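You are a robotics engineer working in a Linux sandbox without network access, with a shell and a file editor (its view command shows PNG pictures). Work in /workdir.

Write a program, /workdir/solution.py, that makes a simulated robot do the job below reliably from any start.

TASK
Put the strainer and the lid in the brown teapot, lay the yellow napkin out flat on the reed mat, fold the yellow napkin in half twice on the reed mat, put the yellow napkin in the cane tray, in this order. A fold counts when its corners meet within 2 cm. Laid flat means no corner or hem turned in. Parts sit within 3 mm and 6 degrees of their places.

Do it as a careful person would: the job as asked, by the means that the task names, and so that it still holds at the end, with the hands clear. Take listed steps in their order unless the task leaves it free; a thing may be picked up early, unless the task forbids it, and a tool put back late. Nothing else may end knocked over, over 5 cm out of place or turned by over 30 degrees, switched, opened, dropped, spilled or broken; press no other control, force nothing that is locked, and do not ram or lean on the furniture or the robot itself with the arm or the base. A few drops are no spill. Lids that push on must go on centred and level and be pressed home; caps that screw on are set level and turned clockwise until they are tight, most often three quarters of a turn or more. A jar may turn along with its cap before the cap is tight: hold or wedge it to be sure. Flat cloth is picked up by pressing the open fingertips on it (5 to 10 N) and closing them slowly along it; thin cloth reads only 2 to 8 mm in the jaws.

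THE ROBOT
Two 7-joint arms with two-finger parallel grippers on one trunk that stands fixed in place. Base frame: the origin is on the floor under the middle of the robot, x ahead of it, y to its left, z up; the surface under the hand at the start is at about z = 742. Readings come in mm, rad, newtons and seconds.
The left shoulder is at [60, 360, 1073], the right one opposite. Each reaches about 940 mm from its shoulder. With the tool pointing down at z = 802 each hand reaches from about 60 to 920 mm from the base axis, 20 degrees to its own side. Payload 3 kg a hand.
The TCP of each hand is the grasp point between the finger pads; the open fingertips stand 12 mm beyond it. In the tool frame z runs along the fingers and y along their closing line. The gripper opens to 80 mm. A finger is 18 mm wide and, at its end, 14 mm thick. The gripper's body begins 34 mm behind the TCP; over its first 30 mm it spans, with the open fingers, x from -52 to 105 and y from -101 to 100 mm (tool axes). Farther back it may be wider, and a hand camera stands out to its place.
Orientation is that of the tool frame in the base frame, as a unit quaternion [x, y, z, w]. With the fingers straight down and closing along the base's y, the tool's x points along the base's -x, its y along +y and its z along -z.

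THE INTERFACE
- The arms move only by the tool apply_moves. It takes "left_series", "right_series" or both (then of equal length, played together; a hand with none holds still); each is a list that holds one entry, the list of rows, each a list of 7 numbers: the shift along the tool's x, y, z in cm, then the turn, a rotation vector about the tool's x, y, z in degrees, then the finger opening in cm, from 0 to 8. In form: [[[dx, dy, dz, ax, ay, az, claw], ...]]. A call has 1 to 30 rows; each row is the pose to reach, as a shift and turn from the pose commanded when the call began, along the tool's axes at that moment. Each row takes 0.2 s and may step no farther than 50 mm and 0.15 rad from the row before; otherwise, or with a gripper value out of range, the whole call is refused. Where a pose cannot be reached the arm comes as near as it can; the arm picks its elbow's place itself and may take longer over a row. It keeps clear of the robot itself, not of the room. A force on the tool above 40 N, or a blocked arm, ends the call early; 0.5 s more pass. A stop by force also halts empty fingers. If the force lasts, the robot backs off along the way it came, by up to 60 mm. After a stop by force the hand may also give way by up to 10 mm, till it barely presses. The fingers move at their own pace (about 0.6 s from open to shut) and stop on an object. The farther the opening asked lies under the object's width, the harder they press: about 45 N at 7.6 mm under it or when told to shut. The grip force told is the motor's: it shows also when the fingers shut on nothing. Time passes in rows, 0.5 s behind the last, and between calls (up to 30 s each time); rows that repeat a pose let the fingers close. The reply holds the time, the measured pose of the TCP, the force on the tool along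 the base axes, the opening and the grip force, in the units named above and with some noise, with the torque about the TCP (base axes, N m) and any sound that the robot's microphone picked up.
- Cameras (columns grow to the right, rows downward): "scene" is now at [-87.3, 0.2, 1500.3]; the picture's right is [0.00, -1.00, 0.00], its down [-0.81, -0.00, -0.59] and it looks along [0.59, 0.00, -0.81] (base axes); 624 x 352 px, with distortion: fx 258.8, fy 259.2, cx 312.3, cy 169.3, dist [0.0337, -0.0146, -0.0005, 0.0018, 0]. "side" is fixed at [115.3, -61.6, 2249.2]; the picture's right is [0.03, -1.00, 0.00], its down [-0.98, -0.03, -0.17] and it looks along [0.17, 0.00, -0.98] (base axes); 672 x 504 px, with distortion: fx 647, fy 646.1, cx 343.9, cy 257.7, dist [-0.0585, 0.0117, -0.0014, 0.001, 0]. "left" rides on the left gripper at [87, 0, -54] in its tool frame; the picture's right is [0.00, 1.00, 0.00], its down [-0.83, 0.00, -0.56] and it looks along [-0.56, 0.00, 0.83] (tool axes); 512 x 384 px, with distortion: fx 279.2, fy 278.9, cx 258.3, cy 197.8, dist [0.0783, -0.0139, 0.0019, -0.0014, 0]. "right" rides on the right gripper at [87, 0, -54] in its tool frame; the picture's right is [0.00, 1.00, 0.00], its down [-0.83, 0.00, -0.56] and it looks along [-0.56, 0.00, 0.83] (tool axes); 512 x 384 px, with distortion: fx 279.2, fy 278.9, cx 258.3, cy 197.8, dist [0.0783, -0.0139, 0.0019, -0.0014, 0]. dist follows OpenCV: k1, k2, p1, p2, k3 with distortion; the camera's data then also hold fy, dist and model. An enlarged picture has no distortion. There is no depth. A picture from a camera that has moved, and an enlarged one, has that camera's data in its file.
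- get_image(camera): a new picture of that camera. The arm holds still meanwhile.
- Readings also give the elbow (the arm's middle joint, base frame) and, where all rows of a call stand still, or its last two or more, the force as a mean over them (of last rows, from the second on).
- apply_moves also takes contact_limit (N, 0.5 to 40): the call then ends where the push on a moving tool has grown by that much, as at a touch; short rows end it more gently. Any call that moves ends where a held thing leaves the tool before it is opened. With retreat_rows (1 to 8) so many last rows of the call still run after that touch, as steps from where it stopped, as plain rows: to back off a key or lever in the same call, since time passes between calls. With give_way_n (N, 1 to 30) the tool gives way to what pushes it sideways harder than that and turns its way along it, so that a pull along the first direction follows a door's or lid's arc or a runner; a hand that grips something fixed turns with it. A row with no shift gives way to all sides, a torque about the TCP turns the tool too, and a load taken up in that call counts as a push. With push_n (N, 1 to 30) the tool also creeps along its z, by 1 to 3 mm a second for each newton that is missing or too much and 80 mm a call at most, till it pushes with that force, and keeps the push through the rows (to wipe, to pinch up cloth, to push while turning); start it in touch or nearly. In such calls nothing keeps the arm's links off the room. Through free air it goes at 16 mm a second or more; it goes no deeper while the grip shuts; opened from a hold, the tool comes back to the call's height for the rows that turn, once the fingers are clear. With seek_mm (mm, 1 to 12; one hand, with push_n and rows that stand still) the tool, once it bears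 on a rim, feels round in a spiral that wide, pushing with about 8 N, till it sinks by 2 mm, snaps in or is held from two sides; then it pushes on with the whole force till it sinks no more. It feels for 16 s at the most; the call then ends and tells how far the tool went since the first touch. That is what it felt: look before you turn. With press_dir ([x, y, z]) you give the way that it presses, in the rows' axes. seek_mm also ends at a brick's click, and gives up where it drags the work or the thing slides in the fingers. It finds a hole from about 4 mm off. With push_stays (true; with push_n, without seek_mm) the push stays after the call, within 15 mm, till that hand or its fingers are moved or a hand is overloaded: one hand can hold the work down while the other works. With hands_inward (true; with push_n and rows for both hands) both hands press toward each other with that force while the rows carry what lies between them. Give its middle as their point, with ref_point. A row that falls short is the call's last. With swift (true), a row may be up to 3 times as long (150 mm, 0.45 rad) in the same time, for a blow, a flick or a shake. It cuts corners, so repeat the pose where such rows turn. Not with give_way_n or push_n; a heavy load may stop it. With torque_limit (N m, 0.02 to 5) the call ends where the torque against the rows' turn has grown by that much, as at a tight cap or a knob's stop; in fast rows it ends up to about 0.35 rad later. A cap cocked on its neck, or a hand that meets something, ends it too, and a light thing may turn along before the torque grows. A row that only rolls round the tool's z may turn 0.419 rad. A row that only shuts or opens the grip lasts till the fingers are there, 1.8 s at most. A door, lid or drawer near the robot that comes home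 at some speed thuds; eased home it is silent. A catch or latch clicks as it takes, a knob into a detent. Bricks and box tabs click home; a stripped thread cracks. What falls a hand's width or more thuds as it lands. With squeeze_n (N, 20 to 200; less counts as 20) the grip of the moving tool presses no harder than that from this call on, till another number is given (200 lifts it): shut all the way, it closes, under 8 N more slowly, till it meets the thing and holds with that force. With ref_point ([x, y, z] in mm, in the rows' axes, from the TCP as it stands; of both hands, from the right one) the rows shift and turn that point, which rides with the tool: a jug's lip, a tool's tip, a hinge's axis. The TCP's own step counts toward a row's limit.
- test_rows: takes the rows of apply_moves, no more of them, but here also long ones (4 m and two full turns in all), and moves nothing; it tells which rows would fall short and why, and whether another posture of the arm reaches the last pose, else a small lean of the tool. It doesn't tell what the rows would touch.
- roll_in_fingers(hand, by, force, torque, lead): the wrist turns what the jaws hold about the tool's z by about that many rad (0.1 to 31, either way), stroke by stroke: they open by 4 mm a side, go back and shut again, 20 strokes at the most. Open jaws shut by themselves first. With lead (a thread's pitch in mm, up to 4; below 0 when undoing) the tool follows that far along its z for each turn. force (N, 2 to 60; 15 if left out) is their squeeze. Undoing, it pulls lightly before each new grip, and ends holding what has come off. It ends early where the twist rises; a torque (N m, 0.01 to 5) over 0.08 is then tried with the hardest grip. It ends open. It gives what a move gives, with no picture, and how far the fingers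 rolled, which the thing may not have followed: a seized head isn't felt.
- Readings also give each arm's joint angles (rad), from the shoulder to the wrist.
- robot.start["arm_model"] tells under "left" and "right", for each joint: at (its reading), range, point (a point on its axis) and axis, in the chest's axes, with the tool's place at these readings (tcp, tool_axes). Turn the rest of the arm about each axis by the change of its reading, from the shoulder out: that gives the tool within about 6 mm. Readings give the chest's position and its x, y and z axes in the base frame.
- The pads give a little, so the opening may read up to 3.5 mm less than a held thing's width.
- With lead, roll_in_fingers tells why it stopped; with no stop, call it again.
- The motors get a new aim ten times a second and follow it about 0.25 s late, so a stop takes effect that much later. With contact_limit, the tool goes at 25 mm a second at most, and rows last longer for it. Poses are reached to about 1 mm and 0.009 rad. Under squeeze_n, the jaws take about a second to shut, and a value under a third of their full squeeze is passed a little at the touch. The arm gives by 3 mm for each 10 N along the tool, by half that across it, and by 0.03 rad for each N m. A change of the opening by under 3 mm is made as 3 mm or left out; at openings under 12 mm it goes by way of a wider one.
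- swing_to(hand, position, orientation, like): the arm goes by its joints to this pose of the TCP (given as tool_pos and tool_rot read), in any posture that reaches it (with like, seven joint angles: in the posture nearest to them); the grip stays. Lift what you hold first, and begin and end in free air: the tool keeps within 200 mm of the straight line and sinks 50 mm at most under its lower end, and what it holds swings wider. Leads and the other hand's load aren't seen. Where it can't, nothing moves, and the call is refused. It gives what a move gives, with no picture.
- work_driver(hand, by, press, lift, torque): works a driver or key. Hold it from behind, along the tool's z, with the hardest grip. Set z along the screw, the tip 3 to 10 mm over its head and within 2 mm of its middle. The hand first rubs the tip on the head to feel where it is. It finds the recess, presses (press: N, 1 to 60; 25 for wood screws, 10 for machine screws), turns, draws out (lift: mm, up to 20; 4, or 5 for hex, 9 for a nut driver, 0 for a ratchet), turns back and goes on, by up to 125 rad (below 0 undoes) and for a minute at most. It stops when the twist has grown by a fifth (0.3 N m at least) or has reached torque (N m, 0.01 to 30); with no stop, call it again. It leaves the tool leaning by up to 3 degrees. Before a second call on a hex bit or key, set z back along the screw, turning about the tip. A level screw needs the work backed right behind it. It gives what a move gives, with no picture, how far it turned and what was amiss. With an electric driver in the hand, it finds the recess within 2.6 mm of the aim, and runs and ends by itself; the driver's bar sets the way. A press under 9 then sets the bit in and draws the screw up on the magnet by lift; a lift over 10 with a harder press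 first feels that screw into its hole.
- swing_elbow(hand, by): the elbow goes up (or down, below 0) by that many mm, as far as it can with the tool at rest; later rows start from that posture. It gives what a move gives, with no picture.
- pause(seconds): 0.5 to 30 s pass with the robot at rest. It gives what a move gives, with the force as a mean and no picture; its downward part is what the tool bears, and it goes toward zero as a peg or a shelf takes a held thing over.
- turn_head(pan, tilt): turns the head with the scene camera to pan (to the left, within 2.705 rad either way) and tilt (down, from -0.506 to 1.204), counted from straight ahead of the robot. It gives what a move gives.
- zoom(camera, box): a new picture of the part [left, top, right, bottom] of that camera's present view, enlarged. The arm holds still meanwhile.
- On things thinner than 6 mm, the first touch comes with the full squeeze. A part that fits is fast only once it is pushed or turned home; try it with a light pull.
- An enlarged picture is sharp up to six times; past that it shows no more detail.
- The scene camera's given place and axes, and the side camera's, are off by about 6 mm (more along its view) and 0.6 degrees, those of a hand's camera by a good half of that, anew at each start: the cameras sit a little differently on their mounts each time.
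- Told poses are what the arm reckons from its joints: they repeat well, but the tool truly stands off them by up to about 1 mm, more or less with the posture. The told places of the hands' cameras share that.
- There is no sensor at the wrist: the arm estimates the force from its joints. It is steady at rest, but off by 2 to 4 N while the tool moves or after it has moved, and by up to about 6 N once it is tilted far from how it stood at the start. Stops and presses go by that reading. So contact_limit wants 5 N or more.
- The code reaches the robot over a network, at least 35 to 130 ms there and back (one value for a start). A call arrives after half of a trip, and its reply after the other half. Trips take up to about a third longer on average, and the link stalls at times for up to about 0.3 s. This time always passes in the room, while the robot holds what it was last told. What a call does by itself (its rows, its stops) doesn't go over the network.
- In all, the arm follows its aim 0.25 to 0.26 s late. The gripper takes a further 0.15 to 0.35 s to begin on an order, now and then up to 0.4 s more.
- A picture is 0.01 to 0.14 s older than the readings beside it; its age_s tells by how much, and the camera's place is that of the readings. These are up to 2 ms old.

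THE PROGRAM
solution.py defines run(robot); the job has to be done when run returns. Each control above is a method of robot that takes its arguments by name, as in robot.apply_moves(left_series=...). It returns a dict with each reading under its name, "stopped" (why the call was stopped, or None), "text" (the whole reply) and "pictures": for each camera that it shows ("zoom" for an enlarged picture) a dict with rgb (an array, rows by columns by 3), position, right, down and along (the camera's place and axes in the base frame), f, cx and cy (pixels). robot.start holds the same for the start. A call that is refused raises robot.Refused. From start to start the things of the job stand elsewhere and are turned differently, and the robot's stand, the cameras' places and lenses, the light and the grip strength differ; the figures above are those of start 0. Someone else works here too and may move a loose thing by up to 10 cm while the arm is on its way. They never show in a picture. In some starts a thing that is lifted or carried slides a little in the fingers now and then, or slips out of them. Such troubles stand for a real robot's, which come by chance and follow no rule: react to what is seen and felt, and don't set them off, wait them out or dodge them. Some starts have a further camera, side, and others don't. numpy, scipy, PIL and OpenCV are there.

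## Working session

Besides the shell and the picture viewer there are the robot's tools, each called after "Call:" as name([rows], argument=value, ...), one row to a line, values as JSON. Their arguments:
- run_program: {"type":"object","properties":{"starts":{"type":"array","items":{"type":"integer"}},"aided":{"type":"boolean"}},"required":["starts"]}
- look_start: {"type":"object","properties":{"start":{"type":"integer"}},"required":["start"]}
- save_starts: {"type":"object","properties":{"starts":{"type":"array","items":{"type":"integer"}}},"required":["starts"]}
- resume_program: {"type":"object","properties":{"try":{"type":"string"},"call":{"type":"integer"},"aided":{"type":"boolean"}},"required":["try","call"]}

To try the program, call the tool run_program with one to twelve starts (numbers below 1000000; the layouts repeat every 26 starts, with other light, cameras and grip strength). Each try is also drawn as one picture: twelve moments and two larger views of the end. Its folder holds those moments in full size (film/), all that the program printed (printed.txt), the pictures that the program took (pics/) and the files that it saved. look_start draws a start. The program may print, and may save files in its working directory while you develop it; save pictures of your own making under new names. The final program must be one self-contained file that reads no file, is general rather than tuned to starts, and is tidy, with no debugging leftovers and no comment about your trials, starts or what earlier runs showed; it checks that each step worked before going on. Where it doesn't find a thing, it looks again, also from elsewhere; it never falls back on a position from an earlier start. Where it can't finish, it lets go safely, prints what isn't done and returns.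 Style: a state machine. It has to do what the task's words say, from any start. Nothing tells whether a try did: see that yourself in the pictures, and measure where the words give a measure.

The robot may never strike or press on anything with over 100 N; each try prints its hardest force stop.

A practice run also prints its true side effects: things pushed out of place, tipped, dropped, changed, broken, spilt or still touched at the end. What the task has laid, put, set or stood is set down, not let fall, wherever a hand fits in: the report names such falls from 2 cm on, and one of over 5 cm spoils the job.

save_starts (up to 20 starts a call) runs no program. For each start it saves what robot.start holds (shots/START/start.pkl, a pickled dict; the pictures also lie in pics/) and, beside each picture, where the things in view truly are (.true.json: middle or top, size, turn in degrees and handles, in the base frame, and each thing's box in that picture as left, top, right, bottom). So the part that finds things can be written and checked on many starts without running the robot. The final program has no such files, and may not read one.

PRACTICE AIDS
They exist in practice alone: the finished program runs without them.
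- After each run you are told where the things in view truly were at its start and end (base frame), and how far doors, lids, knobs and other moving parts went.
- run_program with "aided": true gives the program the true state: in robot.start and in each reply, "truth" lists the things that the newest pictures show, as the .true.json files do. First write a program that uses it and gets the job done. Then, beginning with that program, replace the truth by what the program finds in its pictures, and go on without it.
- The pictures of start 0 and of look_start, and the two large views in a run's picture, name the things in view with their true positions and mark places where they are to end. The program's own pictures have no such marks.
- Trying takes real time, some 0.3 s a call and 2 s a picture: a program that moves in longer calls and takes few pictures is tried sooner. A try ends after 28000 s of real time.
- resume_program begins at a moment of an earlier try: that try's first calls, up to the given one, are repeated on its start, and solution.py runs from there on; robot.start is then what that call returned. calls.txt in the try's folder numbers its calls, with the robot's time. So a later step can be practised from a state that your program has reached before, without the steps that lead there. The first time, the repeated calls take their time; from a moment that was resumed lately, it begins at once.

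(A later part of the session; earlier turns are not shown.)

Call:
run_program(starts=[0,1,2,3,4,5,7,9,10,11,13,19], aided=true)

```text
start 0: the program ran to its end; ended at 219 s after 103 calls; force stops 0; side effects: tray napkin is still touched; picture: runs/009_start0/film.png
truly, at the start (base frame, mm): teapot strainer middle [595.0, 253.0, 768.0], turned -26.0 degrees; brown teapot lid middle [694.0, 322.0, 756.0], turned -24.0 degrees; yellow napkin middle [403.0, 375.0, 759.0], its own corners [[319.0, 367.0, 741.0], [335.0, 291.0, 741.0], [491.0, 331.0, 741.0], [369.0, 393.0, 760.0]], 21% lying open; reed mat top [465.0, -20.0, 742.0], turned 0.0 degrees; tea tray top [447.0, -370.0, 745.0], turned -90.0 degrees; brown teapot middle [570.0, -370.0, 785.0], turned -90.0 degrees; cane tray middle [447.0, -370.0, 751.0], turned -90.0 degrees
truly, at the end (base frame, mm): teapot strainer middle [598.0, 248.0, 768.0], turned -26.0 degrees; brown teapot lid middle [694.0, 322.0, 756.0], turned -24.0 degrees; yellow napkin middle [525.0, 116.0, 755.0], its own corners [[603.0, 24.0, 756.0], [511.0, -29.0, 753.0], [463.0, 141.0, 743.0], [543.0, 283.0, 741.0]], 42% lying open; reed mat top [465.0, -20.0, 742.0], turned 0.0 degrees; tea tray top [447.0, -370.0, 745.0], turned -90.0 degrees; brown teapot middle [570.0, -370.0, 785.0], turned -90.0 degrees; cane tray middle [447.0, -370.0, 751.0], turned -90.0 degrees

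start 1: the program ran to its end; ended at 251 s after 117 calls; force stops 0; side effects: none; picture: runs/009_start1/film.png
truly, at the start (base frame, mm): teapot strainer middle [743.0, 131.0, 768.0], turned 114.0 degrees; brown teapot lid middle [642.0, 342.0, 756.0], turned 41.0 degrees; yellow napkin middle [364.0, 312.0, 758.0], its own corners [[295.0, 344.0, 741.0], [331.0, 262.0, 741.0], [465.0, 257.0, 747.0], [418.0, 421.0, 742.0]], 27% lying open; reed mat top [465.0, -20.0, 742.0], turned 0.0 degrees; tea tray top [447.0, -370.0, 745.0], turned -90.0 degrees; brown teapot middle [570.0, -370.0, 785.0], turned -90.0 degrees; cane tray middle [447.0, -370.0, 751.0], turned -90.0 degrees
truly, at the end (base frame, mm): teapot strainer middle [765.0, 148.0, 768.0], turned 97.0 degrees; brown teapot lid middle [642.0, 342.0, 756.0], turned 41.0 degrees; yellow napkin middle [426.0, -1.0, 745.0], its own corners [[394.0, -141.0, 744.0], [452.0, 112.0, 744.0], [385.0, 153.0, 750.0], [339.0, -126.0, 744.0]], 41% lying open; reed mat top [465.0, -20.0, 742.0], turned 0.0 degrees; tea tray top [447.0, -370.0, 745.0], turned -90.0 degrees; brown teapot middle [570.0, -370.0, 785.0], turned -90.0 degrees; cane tray middle [447.0, -370.0, 751.0], turned -90.0 degrees

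start 2: the program ran to its end; ended at 212 s after 122 calls; force stops 0; side effects: tray napkin is still touched; picture: runs/009_start2/film.png
truly, at the start (base frame, mm): teapot strainer middle [825.0, 313.0, 768.0], turned -67.0 degrees; brown teapot lid middle [873.0, 181.0, 756.0], turned 48.0 degrees; yellow napkin middle [636.0, 244.0, 759.0], its own corners [[555.0, 237.0, 741.0], [596.0, 149.0, 741.0], [758.0, 221.0, 741.0], [583.0, 259.0, 760.0]], 23% lying open; reed mat top [715.0, -120.0, 742.0], turned 0.0 degrees; tea tray top [697.0, -470.0, 745.0], turned -90.0 degrees; small oil dish middle [762.0, 950.0, 751.0], turned -90.0 degrees
truly, at the end (base frame, mm): teapot strainer middle [825.0, 313.0, 768.0], turned -67.0 degrees; brown teapot lid middle [873.0, 181.0, 756.0], turned 48.0 degrees; yellow napkin middle [754.0, -82.0, 748.0], its own corners [[593.0, -66.0, 747.0], [742.0, -211.0, 743.0], [684.0, -83.0, 743.0], [769.0, 53.0, 743.0]], 54% lying open; reed mat top [715.0, -120.0, 742.0], turned 0.0 degrees; tea tray top [697.0, -470.0, 745.0], turned -90.0 degrees; brown teapot middle [820.0, -470.0, 785.0], turned -90.0 degrees; cane tray middle [697.0, -470.0, 751.0], turned -90.0 degrees

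start 3: the program ran to its end; ended at 185 s after 86 calls; force stops 0; side effects: none; picture: runs/009_start3/film.png
truly, at the start (base frame, mm): teapot strainer middle [745.0, 172.0, 768.0], turned 36.0 degrees; brown teapot lid middle [713.0, 301.0, 756.0], turned 14.0 degrees; yellow napkin middle [530.0, 237.0, 762.0], its own corners [[446.0, 222.0, 744.0], [519.0, 162.0, 741.0], [651.0, 236.0, 741.0], [490.0, 254.0, 777.0]], 23% lying open; reed mat top [615.0, -120.0, 742.0], turned 0.0 degrees; tea tray top [597.0, -470.0, 745.0], turned -90.0 degrees; brown teapot middle [720.0, -470.0, 785.0], turned -90.0 degrees; cane tray middle [597.0, -470.0, 751.0], turned -90.0 degrees
truly, at the end (base frame, mm): teapot strainer middle [746.0, 174.0, 768.0], turned 37.0 degrees; brown teapot lid middle [713.0, 301.0, 756.0], turned 14.0 degrees; yellow napkin middle [477.0, -76.0, 745.0], its own corners [[405.0, -221.0, 744.0], [469.0, -207.0, 758.0], [449.0, 72.0, 746.0], [414.0, 68.0, 747.0]], 45% lying open; reed mat top [615.0, -120.0, 742.0], turned 0.0 degrees; tea tray top [597.0, -470.0, 745.0], turned -90.0 degrees

start 4: the program ran to its end; ended at 215 s after 99 calls; force stops 0; side effects: none; picture: runs/009_start4/film.png
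truly, at the start (base frame, mm): teapot strainer middle [833.0, 142.0, 768.0], turned -125.0 degrees; brown teapot lid middle [658.0, 359.0, 756.0], turned 4.0 degrees; yellow napkin middle [462.0, 347.0, 756.0], its own corners [[361.0, 366.0, 741.0], [413.0, 297.0, 741.0], [560.0, 298.0, 741.0], [485.0, 425.0, 747.0]], 27% lying open; reed mat top [515.0, -20.0, 742.0], turned 0.0 degrees; tea tray top [497.0, -370.0, 745.0], turned -90.0 degrees
truly, at the end (base frame, mm): teapot strainer middle [833.0, 142.0, 768.0], turned -125.0 degrees; brown teapot lid middle [658.0, 359.0, 756.0], turned 4.0 degrees; yellow napkin middle [598.0, 23.0, 744.0], its own corners [[464.0, 154.0, 744.0], [726.0, 152.0, 749.0], [712.0, -103.0, 743.0], [455.0, -131.0, 743.0]], 86% lying open; reed mat top [515.0, -20.0, 742.0], turned 0.0 degrees; tea tray top [497.0, -370.0, 745.0], turned -90.0 degrees; brown teapot middle [620.0, -370.0, 785.0], turned -90.0 degrees; cane tray middle [497.0, -370.0, 751.0], turned -90.0 degrees

start 5: the program ran to its end; ended at 220 s after 97 calls; force stops 0; side effects: tray napkin is still touched; picture: runs/009_start5/film.png
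truly, at the start (base frame, mm): teapot strainer middle [739.0, 324.0, 768.0], turned 4.0 degrees; brown teapot lid middle [672.0, 449.0, 756.0], turned 21.0 degrees; yellow napkin middle [452.0, 451.0, 761.0], its own corners [[372.0, 447.0, 749.0], [439.0, 372.0, 741.0], [556.0, 428.0, 741.0], [403.0, 488.0, 764.0]], 21% lying open; reed mat top [515.0, 80.0, 742.0], turned 0.0 degrees; tea tray top [497.0, -270.0, 745.0], turned -90.0 degrees; brown teapot middle [620.0, -270.0, 785.0], turned -90.0 degrees; cane tray middle [497.0, -270.0, 751.0], turned -90.0 degrees
truly, at the end (base frame, mm): teapot strainer middle [739.0, 324.0, 768.0], turned 4.0 degrees; brown teapot lid middle [672.0, 449.0, 756.0], turned 21.0 degrees; yellow napkin middle [593.0, 0.0, 745.0], its own corners [[716.0, -87.0, 745.0], [455.0, -135.0, 753.0], [453.0, 155.0, 743.0], [721.0, 112.0, 745.0]], 84% lying open; reed mat top [515.0, 80.0, 742.0], turned 0.0 degrees; tea tray top [496.0, -274.0, 745.0], turned -89.0 degrees; brown teapot middle [620.0, -272.0, 785.0], turned -86.0 degrees; cane tray middle [496.0, -274.0, 751.0], turned -89.0 degrees

start 7: the program ran to its end; ended at 220 s after 108 calls; force stops 0; side effects: tray napkin is still touched; picture: runs/009_start7/film.png
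truly, at the start (base frame, mm): teapot strainer middle [672.0, 234.0, 768.0], turned -63.0 degrees; brown teapot lid middle [681.0, 424.0, 756.0], turned 13.0 degrees; yellow napkin middle [468.0, 339.0, 760.0], its own corners [[391.0, 335.0, 741.0], [465.0, 270.0, 741.0], [586.0, 335.0, 741.0], [418.0, 376.0, 759.0]], 22% lying open; reed mat top [565.0, -20.0, 742.0], turned 0.0 degrees; tea tray top [547.0, -370.0, 745.0], turned -90.0 degrees
truly, at the end (base frame, mm): teapot strainer middle [665.0, 238.0, 768.0], turned -63.0 degrees; brown teapot lid middle [681.0, 424.0, 756.0], turned 13.0 degrees; yellow napkin middle [536.0, 11.0, 745.0], its own corners [[690.0, 145.0, 744.0], [664.0, -136.0, 754.0], [428.0, -103.0, 744.0], [452.0, 134.0, 743.0]], 90% lying open; reed mat top [565.0, -20.0, 742.0], turned 0.0 degrees; tea tray top [547.0, -370.0, 745.0], turned -90.0 degrees; cane tray middle [547.0, -370.0, 751.0], turned -90.0 degrees; brown teapot middle [670.0, -370.0, 785.0], turned -90.0 degrees

start 9: the program ran to its end; ended at 186 s after 87 calls; force stops 0; side effects: none; picture: runs/009_start9/film.png
truly, at the start (base frame, mm): teapot strainer middle [791.0, 246.0, 768.0], turned -126.0 degrees; brown teapot lid middle [676.0, 387.0, 756.0], turned 84.0 degrees; yellow napkin middle [511.0, 308.0, 761.0], its own corners [[429.0, 308.0, 741.0], [483.0, 249.0, 741.0], [607.0, 260.0, 757.0], [477.0, 340.0, 777.0]], 23% lying open; reed mat top [565.0, -70.0, 742.0], turned 0.0 degrees; tea tray top [547.0, -420.0, 745.0], turned -90.0 degrees
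truly, at the end (base frame, mm): teapot strainer middle [791.0, 246.0, 768.0], turned -126.0 degrees; brown teapot lid middle [676.0, 387.0, 756.0], turned 84.0 degrees; yellow napkin middle [459.0, -13.0, 746.0], its own corners [[415.0, -170.0, 743.0], [475.0, -98.0, 753.0], [400.0, 136.0, 755.0], [368.0, 111.0, 750.0]], 45% lying open; reed mat top [565.0, -70.0, 742.0], turned 0.0 degrees; tea tray top [547.0, -420.0, 745.0], turned -90.0 degrees; brown teapot middle [670.0, -420.0, 785.0], turned -90.0 degrees; cane tray middle [547.0, -420.0, 751.0], turned -90.0 degrees

start 10: the program ran to its end; ended at 219 s after 119 calls; force stops 0; side effects: tray napkin is still touched; picture: runs/009_start10/film.png
truly, at the start (base frame, mm): teapot strainer middle [781.0, 136.0, 768.0], turned -49.0 degrees; brown teapot lid middle [664.0, 358.0, 756.0], turned -110.0 degrees; yellow napkin middle [449.0, 343.0, 753.0], its own corners [[361.0, 374.0, 741.0], [368.0, 289.0, 741.0], [568.0, 335.0, 741.0], [421.0, 388.0, 777.0]], 29% lying open; reed mat top [515.0, 30.0, 742.0], turned 0.0 degrees; tea tray top [497.0, -320.0, 745.0], turned -90.0 degrees; brown teapot middle [620.0, -320.0, 785.0], turned -90.0 degrees; cane tray middle [497.0, -320.0, 751.0], turned -90.0 degrees
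truly, at the end (base frame, mm): teapot strainer middle [785.0, 134.0, 768.0], turned -50.0 degrees; brown teapot lid middle [664.0, 358.0, 756.0], turned -110.0 degrees; yellow napkin middle [572.0, 13.0, 747.0], its own corners [[440.0, -76.0, 743.0], [680.0, -76.0, 742.0], [698.0, 104.0, 743.0], [499.0, 4.0, 743.0]], 65% lying open; reed mat top [515.0, 30.0, 742.0], turned 0.0 degrees; tea tray top [497.0, -320.0, 745.0], turned -90.0 degrees; brown teapot middle [620.0, -320.0, 785.0], turned -90.0 degrees; cane tray middle [497.0, -320.0, 751.0], turned -90.0 degrees

start 11: the program ran to its end; ended at 207 s after 95 calls; force stops 0; side effects: tray napkin is still touched; picture: runs/009_start11/film.png
truly, at the start (base frame, mm): teapot strainer middle [730.0, 142.0, 768.0], turned -138.0 degrees; brown teapot lid middle [897.0, 165.0, 756.0], turned -134.0 degrees; yellow napkin middle [552.0, 264.0, 760.0], its own corners [[460.0, 298.0, 741.0], [471.0, 221.0, 741.0], [663.0, 229.0, 741.0], [519.0, 305.0, 763.0]], 23% lying open; reed mat top [615.0, -120.0, 742.0], turned 0.0 degrees; tea tray top [597.0, -470.0, 745.0], turned -90.0 degrees; cane tray middle [597.0, -470.0, 751.0], turned -90.0 degrees; brown teapot middle [720.0, -470.0, 785.0], turned -90.0 degrees
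truly, at the end (base frame, mm): teapot strainer middle [783.0, 195.0, 768.0], turned -114.0 degrees; brown teapot lid middle [897.0, 165.0, 756.0], turned -134.0 degrees; yellow napkin middle [606.0, -33.0, 744.0], its own corners [[735.0, -126.0, 759.0], [695.0, 70.0, 743.0], [462.0, 103.0, 750.0], [469.0, -184.0, 743.0]], 91% lying open; reed mat top [615.0, -120.0, 742.0], turned 0.0 degrees; tea tray top [597.0, -470.0, 745.0], turned -90.0 degrees; brown teapot middle [720.0, -470.0, 785.0], turned -90.0 degrees; cane tray middle [597.0, -470.0, 751.0], turned -90.0 degrees

start 13: the program crashed; ended at 99 s after 56 calls; force stops 1, the hardest at 40 N; side effects: none; picture: runs/009_start13/film.png
truly, at the start (base frame, mm): teapot strainer middle [784.0, 21.0, 768.0], turned 58.0 degrees; brown teapot lid middle [871.0, 86.0, 756.0], turned -89.0 degrees; yellow napkin middle [630.0, 91.0, 761.0], its own corners [[549.0, 79.0, 744.0], [629.0, 21.0, 741.0], [742.0, 91.0, 741.0], [584.0, 123.0, 755.0]], 21% lying open; reed mat top [665.0, -270.0, 742.0], turned 0.0 degrees; tea tray top [647.0, -620.0, 745.0], turned -90.0 degrees; cane tray middle [647.0, -620.0, 751.0], turned -90.0 degrees; brown teapot middle [770.0, -620.0, 785.0], turned -90.0 degrees
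truly, at the end (base frame, mm): teapot strainer middle [784.0, 21.0, 768.0], turned 58.0 degrees; brown teapot lid middle [871.0, 86.0, 756.0], turned -89.0 degrees; yellow napkin middle [651.0, -239.0, 745.0], its own corners [[538.0, -391.0, 743.0], [716.0, -304.0, 744.0], [763.0, -92.0, 743.0], [488.0, -114.0, 743.0]], 81% lying open; reed mat top [665.0, -270.0, 742.0], turned 0.0 degrees; tea tray top [647.0, -620.0, 745.0], turned -90.0 degrees; brown teapot middle [770.0, -620.0, 785.0], turned -90.0 degrees; cane tray middle [647.0, -620.0, 751.0], turned -90.0 degrees
Traceback (most recent call last):
  File "solution.py", line 635, in run
    Q=j.fold1(o,START//4%2)
  File "solution.py", line 606, in fold1
    G,far=s.grips(o,'side',Q[1],Q[2],var); s.note(f'fold1 v{var}',[g.spot for g in G.values()])
                                                                                   ^^^^^^^^
AttributeError: 'NoneType' object has no attribute 'values'

start 19: the program ran to its end; ended at 205 s after 91 calls; force stops 0; side effects: none; picture: runs/009_start19/film.png
truly, at the start (base frame, mm): teapot strainer middle [642.0, 240.0, 768.0], turned 169.0 degrees; brown teapot lid middle [660.0, 365.0, 756.0], turned 9.0 degrees; yellow napkin middle [391.0, 274.0, 759.0], its own corners [[310.0, 309.0, 741.0], [348.0, 226.0, 741.0], [507.0, 197.0, 741.0], [362.0, 329.0, 777.0]], 27% lying open; reed mat top [465.0, -70.0, 742.0], turned 0.0 degrees; tea tray top [447.0, -420.0, 745.0], turned -90.0 degrees; brown teapot middle [570.0, -420.0, 785.0], turned -90.0 degrees
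truly, at the end (base frame, mm): teapot strainer middle [642.0, 240.0, 768.0], turned 169.0 degrees; brown teapot lid middle [660.0, 365.0, 756.0], turned 9.0 degrees; yellow napkin middle [398.0, -30.0, 746.0], its own corners [[343.0, -174.0, 743.0], [399.0, -143.0, 744.0], [354.0, 119.0, 744.0], [325.0, 108.0, 747.0]], 42% lying open; reed mat top [465.0, -70.0, 742.0], turned 0.0 degrees; tea tray top [447.0, -420.0, 745.0], turned -90.0 degrees
```

```bash
cd /workdir; ls; ls dev tools runs | head -120; wc -l dev/*.py
```

```text
__pycache__
dev
pics
runs
shots
solution.py
start0
tools
dev:
base0.py
d_draw.py
d_log.py
e1.py
e2.py
e3.py
e4.py
e5.py
e6.py
p_core.py
p_outline.py

runs:
003_start0
004_start0
004_start1
004_start3
004_start4
004_start7
004_start9
005_start0
005_start1
005_start3
005_start4
006_start0
006_start1
006_start10
006_start11
006_start3
006_start5
006_start7
006_start8
006_start9
007_start9
008_start0
008_start1
008_start10
008_start11
008_start13
008_start19
008_start2
008_start3
008_start4
008_start5
008_start7
008_start9
009_start0
009_start1
009_start10
009_start11
009_start13
009_start19
009_start2
009_start3
009_start4
009_start5
009_start7
009_start9

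tools:
common.py
fake.py
mont.py
ov2.py
overview.py
plans.py
rows.py
   77 dev/base0.py
   14 dev/d_draw.py
   36 dev/d_log.py
   24 dev/e1.py
   21 dev/e2.py
   99 dev/e3.py
   23 dev/e4.py
  120 dev/e5.py
  205 dev/e6.py
  250 dev/p_core.py
  132 dev/p_outline.py
 1001 total
```

```bash
cd /workdir; cat dev/p_core.py dev/p_outline.py
```

```text
from collections import namedtuple

import cv2
import numpy as np
from scipy.ndimage import gaussian_filter1d, maximum_filter1d
from scipy.optimize import least_squares
from scipy.spatial.transform import Rotation

HANDS = ("left", "right")
SIDE = {"left": 1.0, "right": -1.0}
UP = np.array([0.0, 0.0, 1.0])
FINGERS_DOWN = np.diag([-1.0, 1.0, -1.0])
FINGERTIP = 12.0          # mm from the TCP to the end of the fingers
FINGER_WIDTH = 18.0
WRIST_BACK, WRIST_SIDE = 207.0, 88.0
ARM_SPAN = 706.0          # shoulder to wrist, a little short of the stretched arm
WRIST_TURN = 152.0        # degrees that the wrist rolls either way from its middle

# A stop on a hand's way. None keeps a value; step is the length of a row in mm.
To = namedtuple("To", "position rotation claw step", defaults=(None, None, None, 45.0))


# ---------------------------------------------------------------- geometry

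def unit(v):
    v = np.asarray(v, float)
    return v / max(np.linalg.norm(v), 1e-9)


def dist(a, b):
    return float(np.linalg.norm(np.asarray(a, float) - np.asarray(b, float)))


def heading(v):
    return float(np.degrees(np.arctan2(v[1], v[0])))


def along(degrees):
    return np.array([np.cos(np.radians(degrees)), np.sin(np.radians(degrees))])


def wrap(degrees):
    return (degrees + 180.0) % 360.0 - 180.0


def across(v):
    """The plane vector turned a quarter to the left."""
    return np.array([-v[1], v[0]], float)


def at(xy, z):
    return np.array([xy[0], xy[1], z], float)


def turn(axis, degrees):
    return Rotation.from_rotvec(unit(axis) * np.radians(degrees)).as_matrix()


def tool(yaw, tilt=0.0):
    """Fingers down, the camera behind them as seen along yaw; tilt swings the fingers toward yaw."""
    return turn(UP, yaw) @ turn([0, -1, 0], tilt) @ FINGERS_DOWN


def yaw_of(rotation):
    q = Rotation.from_matrix(rotation @ FINGERS_DOWN).as_quat()
    return wrap(2 * np.degrees(np.arctan2(q[2], q[3])))


# ---------------------------------------------------------------- arms

class Arms:
    """Moves the two hands through poses given in the base frame."""

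    def __init__(self, robot):
        self.robot = robot
        self.reading = dict(robot.start)
        self.aim = {h: self.pose(h) for h in HANDS}
        self.claw = {h: min(self.opening(h), 80.0) if self.grip(h) < 3 else 0.0 for h in HANDS}
        chest = np.array(robot.start["chest position"])
        self.shoulder = {h: chest + robot.start["arm_model"][h]["point"][0] for h in HANDS}

    def pose(self, hand):
        return (np.array(self.reading[hand + "_tool_pos"], float),
                Rotation.from_quat(self.reading[hand + "_tool_rot"]).as_matrix())

    def opening(self, hand):
        return self.reading[hand + "_opening"]

    def grip(self, hand):
        return self.reading[hand + "_grasp_force"]

    def force(self, hand):
        return np.array(self.reading[hand + "_ft_force"], float)

    def call(self, name, **arguments):
        reply = getattr(self.robot, name)(**arguments)
        self.reading.update(reply)
        return reply

    def bearing(self, hand, point):
        return heading(np.asarray(point)[:2] - self.shoulder[hand][:2])

    def spare(self, hand, position, rotation):
        """How many mm of reach the arm has left at this pose."""
        axis = rotation[:, 2]
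        d = position - WRIST_BACK * axis - self.shoulder[hand]
        lengthwise = d @ axis
        return ARM_SPAN - np.hypot(lengthwise, np.linalg.norm(d - lengthwise * axis) - WRIST_SIDE)

    def leaned(self, hand, position, rotation):
        """The rotation, with the fingers swung outward as far as it takes to reach the position."""
        hinge = at(-across(along(self.bearing(hand, position))), 0)
        options = [turn(hinge, a) @ rotation for a in range(0, 61, 3)]
        spare = [self.spare(hand, position, r) for r in options]
        return next((r for r, s in zip(options, spare) if s >= 0), options[int(np.argmax(spare))])

    def roll(self, hand, position, yaw):
        """How far the wrist is rolled from the middle of its range."""
        return wrap(yaw - self.bearing(hand, position) + 45 * SIDE[hand])

    def rows(self, hand, poses):
        p0, r0 = self.aim[hand]
        return [[float(v) for v in (*(r0.T @ (p - p0) / 10),
                                    *Rotation.from_matrix(r0.T @ r).as_rotvec(degrees=True), claw / 10)]
                for p, r, claw in poses]

    def unwound(self, hand, position, rotation):
        """A pose as six numbers that blend without taking the wrist through its end stop."""
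        yaw = yaw_of(rotation)
        lean = Rotation.from_matrix(turn(UP, -yaw) @ rotation @ FINGERS_DOWN).as_rotvec(degrees=True)
        yaw = self.roll(hand, position, yaw) + self.bearing(hand, position) - 45 * SIDE[hand]
        return np.r_[position, yaw, lean[:2]]

    def trace(self, ways):
        """Cuts the ways of the hands into rows of equal number."""
        now = {h: To(*self.aim[h], self.claw[h]) for h in ways}
        poses = {h: [] for h in ways}
        for k in range(max(map(len, ways.values()))):
            ends, count = {}, 1
            for h, way in ways.items():
                goal = To(*(old if new is None else new for old, new in zip(now[h], way[min(k, len(way) - 1)])))
                ends[h] = self.unwound(h, *now[h][:2]), self.unwound(h, *goal[:2])
                change = ends[h][1] - ends[h][0]
                count = max(count, int(np.ceil(np.linalg.norm(change[:3]) / goal.step)),
                            int(np.ceil((abs(change[3]) + np.linalg.norm(change[4:])) / 8.4)))
                now[h] = goal
            for h in ways:
                for v in np.linspace(*ends[h], count + 1)[1:]:
                    lean = Rotation.from_rotvec([v[4], v[5], 0], degrees=True).as_matrix()
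                    poses[h].append((v[:3], turn(UP, v[3]) @ lean @ FINGERS_DOWN, now[h].claw))
        return poses

    def move(self, ways, rest=0, **options):
        """Plays the ways together. True if every hand got to the end of its way."""
        poses = {h: p + p[-1:] * rest for h, p in self.trace(ways).items()}
        for first in range(0, len(next(iter(poses.values()))), 30):
            part = {h: p[first:first + 30] for h, p in poses.items()}
            reply = self.call("apply_moves", **{h + "_series": [self.rows(h, p)] for h, p in part.items()}, **options)
            arrived = not reply["stopped"]
            for h, p in part.items():
                position, rotation, self.claw[h] = p[-1]
                off = dist(self.pose(h)[0], position) > 8 or \
                    Rotation.from_matrix(rotation.T @ self.pose(h)[1]).magnitude() > 0.06
                if "push_n" in options or reply["stopped"] or off:
                    self.aim[h] = self.pose(h)
                    arrived &= "push_n" in options or not off
                else:
                    self.aim[h] = (position, rotation)
            if not arrived:
                return False
        return True

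    def clear(self, ways):
        """True if the hands can go through these (position, rotation) pairs without falling short."""
        series = {h + "_series": [self.rows(h, [(p, r, self.claw[h]) for p, r in way])] for h, way in ways.items()}
        return not any("fall short" in key for key in self.robot.test_rows(**series))

    def unwind(self, hand):
        """Brings a twisted upper arm back into the plane of the arm, with the tool left where it is."""
        joints = list(self.reading[hand + "_joint angles"])
        if abs(joints[2]) < 0.55:
            return
        position, rotation = self.aim[hand]
        joints[0], joints[2], joints[4] = -SIDE[hand] * np.radians(self.bearing(hand, position)), 0.0, 0.0
        try:
            self.call("swing_to", hand=hand, position=position.tolist(), like=[float(j) for j in joints],
                      orientation=Rotation.from_matrix(rotation).as_quat().tolist())
        except self.robot.Refused:
            return
        self.aim[hand] = self.pose(hand)

    def shifted(self, hand, by):
        return self.aim[hand][0] + np.asarray(by, float)

    def raised(self, hand, z):
        """Straight above the hand, no lower than z."""
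        return at(self.aim[hand][0], max(self.aim[hand][0][2], z))


# ---------------------------------------------------------------- cameras

class View:
    """A picture with its camera."""

    def __init__(self, picture):
        self.rgb = np.ascontiguousarray(picture["rgb"])
        self.position = np.array(picture["position"], float)
        self.axes = np.array([picture[k] for k in ("right", "down", "along")], float)
        self.focal = np.array([picture["f"], picture.get("fy", picture["f"])], float)
        self.centre = np.array([picture["cx"], picture["cy"]], float)
        self.distortion = np.array(picture.get("dist", np.zeros(5)), float)
        self.size = np.array(self.rgb.shape[1::-1], float)

    def pixels(self, points):
        local = (np.asarray(points, float) - self.position) @ self.axes.T
        depth = np.maximum(local[..., 2], 1e-3)
        x, y = np.clip(local[..., 0] / depth, -2, 2), np.clip(local[..., 1] / depth, -2, 2)
        k1, k2, p1, p2, k3 = self.distortion
        r = np.minimum(x * x + y * y, 3.0)
        gain = 1 + r * (k1 + r * (k2 + r * k3))
        return np.stack([x * gain + 2 * p1 * x * y + p2 * (r + 2 * x * x),
                         y * gain + 2 * p2 * x * y + p1 * (r + 2 * y * y)], -1) * self.focal + self.centre

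    def rays(self, pixels):
        flat = (np.asarray(pixels, float).reshape(-1, 2) - self.centre) / self.focal
        flat = cv2.undistortPoints(flat[:, None], np.eye(3), self.distortion)[:, 0]
        return np.c_[flat, np.ones(len(flat))] @ self.axes

    def on_plane(self, pixels, z):
        rays = self.rays(pixels)
        return self.position[:2] + rays[:, :2] * ((z - self.position[2]) / rays[:, 2])[:, None]


class Plan:
    """A view drawn onto a level plane: rows run along the base's x, columns along its y."""

    def __init__(self, view, middle, half, z, scale=1.0):
        self.origin = np.asarray(middle, float)[:2] - half
        self.scale, self.z = scale, z
        count = np.ceil(2 * np.broadcast_to(half, 2) / scale).astype(int)
        grid = np.stack(np.meshgrid(np.arange(count[0]), np.arange(count[1]), indexing="ij"), -1)
        uv = view.pixels(np.dstack([self.origin + grid * scale, np.full(count, z)])).astype(np.float32)
        self.seen = ((uv > 1) & (uv < view.size - 2)).all(-1)
        self.rgb = cv2.remap(view.rgb, uv[..., 0], uv[..., 1], cv2.INTER_LINEAR)

    def points(self, pixels):
        return self.origin + np.asarray(pixels, float)[..., ::-1] * self.scale

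    def pixels(self, points):
        return ((np.asarray(points, float)[..., :2] - self.origin) / self.scale)[..., ::-1]


# ---------------------------------------------------------------- seeing the napkin

HEM_INSET = 28.0          # mm between a hem and the check line beside it


def tint(rgb):
    """Red over green and green over blue, as logarithms: shading drops out of both."""
    light = np.log(np.asarray(rgb, np.float32) + 4)
    return light[..., :2] - light[..., 1:]


def disc(radius):
    return cv2.getStructuringElement(cv2.MORPH_ELLIPSE, (2 * int(radius) + 1,) * 2)


def line_through(points):
    """A point of the line that fits best, and its direction from the first point to the last."""
    middle = points.mean(0)
    direction = np.linalg.svd(points - middle, full_matrices=False)[2][0]
    return middle, direction * np.sign(direction @ (points[-1] - points[0]))


def crossing(one, other):
    (p, d), (q, e) = one, other
    return p + d * ((q - p) @ across(e)) / (d @ across(e))


class Corner:
    """A tip of the outline with the two stretches of edge that leave it, one point a millimetre."""

    def __init__(self, tip, legs, directions, checked):
        self.tip, self.legs, self.directions, self.checked = tip, legs, directions, checked
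        self.inward = unit(directions[0] + directions[1])

    def spot(self, leg, distance, depth):
        """The point that far along a leg and that deep in the cloth, and the leg's direction there."""
        points = self.legs[leg]
        i = int(np.clip(distance, 0, len(points) - 1))
        direction = unit(points[min(i + 15, len(points) - 1)] - points[max(i - 25, 0)])
        return points[i] + depth * across(direction) * (1, -1)[leg], direction


class Outline:
    """The napkin in a plan: its edge (one point a millimetre, anticlockwise), check lines and corners."""

    def __init__(self, plan, white):
        self.plan = plan
        red, yellow = np.moveaxis(cv2.GaussianBlur(tint(plan.rgb), (0, 0), 0.7) - white, -1, 0)
        pure = ((yellow > 0.56) & (red > 0.03) & (red < 0.25) & plan.seen).astype(np.uint8)
        pure = cv2.morphologyEx(pure, cv2.MORPH_OPEN, disc(2 / plan.scale))
        cloth = (yellow + 2 * red > 0.55) & (yellow > 0.22) & plan.seen & (cv2.dilate(pure, disc(9 / plan.scale)) > 0)
        cloth = cv2.morphologyEx(cloth.astype(np.uint8), cv2.MORPH_CLOSE, disc(2 / plan.scale))
        rims = cv2.findContours(cloth, cv2.RETR_EXTERNAL, cv2.CHAIN_APPROX_NONE)[0]
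        rim = max(rims, key=cv2.contourArea, default=None)
        self.area = 0.0 if rim is None else cv2.contourArea(rim) * plan.scale ** 2
        self.found = self.area > 3000
        if not self.found:
            return
        self.mask = cv2.drawContours(np.zeros_like(cloth), [rim], -1, 1, -1)
        self.whole = bool(cv2.erode(plan.seen.astype(np.uint8), disc(3), borderValue=0)[self.mask > 0].all())
        self.middle = plan.points(np.argwhere(self.mask)[:, ::-1]).mean(0)
        self.lines = ((red - np.median(red[self.mask > 0])) * cv2.erode(self.mask, disc(2))).astype(np.float32)
        edge = gaussian_filter1d(plan.points(rim[:, 0]), 1.5, axis=0, mode="wrap")
        if cv2.contourArea(edge.astype(np.float32), True) < 0:
            edge = edge[::-1]
        edge = np.r_[edge, edge[:1]]
        walked = np.r_[0, np.cumsum(np.linalg.norm(np.diff(edge, axis=0), axis=1))]
        self.edge = np.stack([np.interp(np.arange(int(walked[-1])), walked, c) for c in edge.T], -1)
        self.corners = self.find_corners()

    def sample(self, image, points):
        uv = self.plan.pixels(points).astype(np.float32).reshape(-1, np.shape(points)[-2], 2)
        return cv2.remap(image, uv[..., 0], uv[..., 1], cv2.INTER_LINEAR).reshape(np.shape(points)[:-1])

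    def bends(self, reach):
        """The turn of the edge at each point, in degrees; positive where it juts out."""
        ahead, behind = np.roll(self.edge, -reach, 0) - self.edge, self.edge - np.roll(self.edge, reach, 0)
        return wrap(np.degrees(np.arctan2(ahead[:, 1], ahead[:, 0]) - np.arctan2(behind[:, 1], behind[:, 0])))

    def line_beside(self, start, direction, inward, length):
        """How plainly a check line runs beside this stretch of edge, as it does beside a hem."""
        steps, depths = np.arange(5.0, length, 2), np.arange(10, 46)
        best, inset = 0.0, 0
        for slant in np.linspace(-0.12, 0.12, 5):
            deep = depths[:, None] + slant * (steps - steps.mean())
            strips = [self.sample(self.lines, start + steps[:, None] * direction + (deep + shift)[..., None] * inward)
                      for shift in (-7, 0, 7)]
            crest = np.percentile(strips[1], 25, axis=1) - np.maximum(*(np.median(s, axis=1) for s in strips[::2]))
            if crest.max() > best:
                best, inset = crest.max(), depths[crest.argmax()]
        return best * np.interp(abs(inset - HEM_INSET), (5, 12), (1, 0))

    def find_corners(self):
        count, sharp, gentle = len(self.edge), self.bends(16), np.abs(self.bends(18))
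        corners = []
        for i in np.flatnonzero((sharp > 45) & (sharp >= maximum_filter1d(sharp, 31, mode="wrap"))):
            legs, lines = [], []
            for sign in (1, -1):
                index = (i + sign * np.arange(min(300, count // 2))) % count
                kink = gentle[index] * (np.arange(len(index)) > 26)
                first = int(np.argmax(kink > 24)) if (kink > 24).any() else len(index) - 1
                legs.append(self.edge[index[:first + int(np.argmax(kink[first:first + 22])) + 1]])
                lines.append(line_through(legs[-1][5:45]))
            directions = [line[1] for line in lines]
            square = abs(directions[0] @ directions[1]) < 0.35
            tip = crossing(*lines) if square else self.edge[i]
            checked = min(self.line_beside(tip, directions[k], directions[1 - k], min(len(legs[k]), 55)) for k in (0, 1))
            corners.append(Corner(tip, legs, directions, checked if square and dist(tip, self.edge[i]) < 10 else 0.0))
        return corners

    def quad(self):
        """The four corners that the sides point to, anticlockwise, whatever became of the tips."""
        box = cv2.boxPoints(cv2.minAreaRect(self.edge.astype(np.float32))).astype(float)
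        box = box[np.argsort([heading(p - self.middle) for p in box])]
        for _ in range(3):
            sides = []
            for a, b in zip(box, np.roll(box, -1, 0)):
                direction = unit(b - a)
                share, off = (self.edge - a) @ direction / dist(a, b), (self.edge - a) @ across(direction)
                near = (np.abs(share - 0.5) < 0.33) & (np.abs(off) < 45)
                sides.append(line_through(self.edge[near][np.argsort(share[near])]) if near.sum() > 20 else (a, direction))
            box = np.array([crossing(sides[k - 1], sides[k]) for k in range(4)])
        return box

    def nearest(self, point):
        return self.edge[np.argmin(np.linalg.norm(self.edge - point, axis=1))]

    def depth(self, point):
        """How far the point lies inside the outline."""
        return cv2.pointPolygonTest(self.edge.astype(np.float32), tuple(map(float, point)), True)
```

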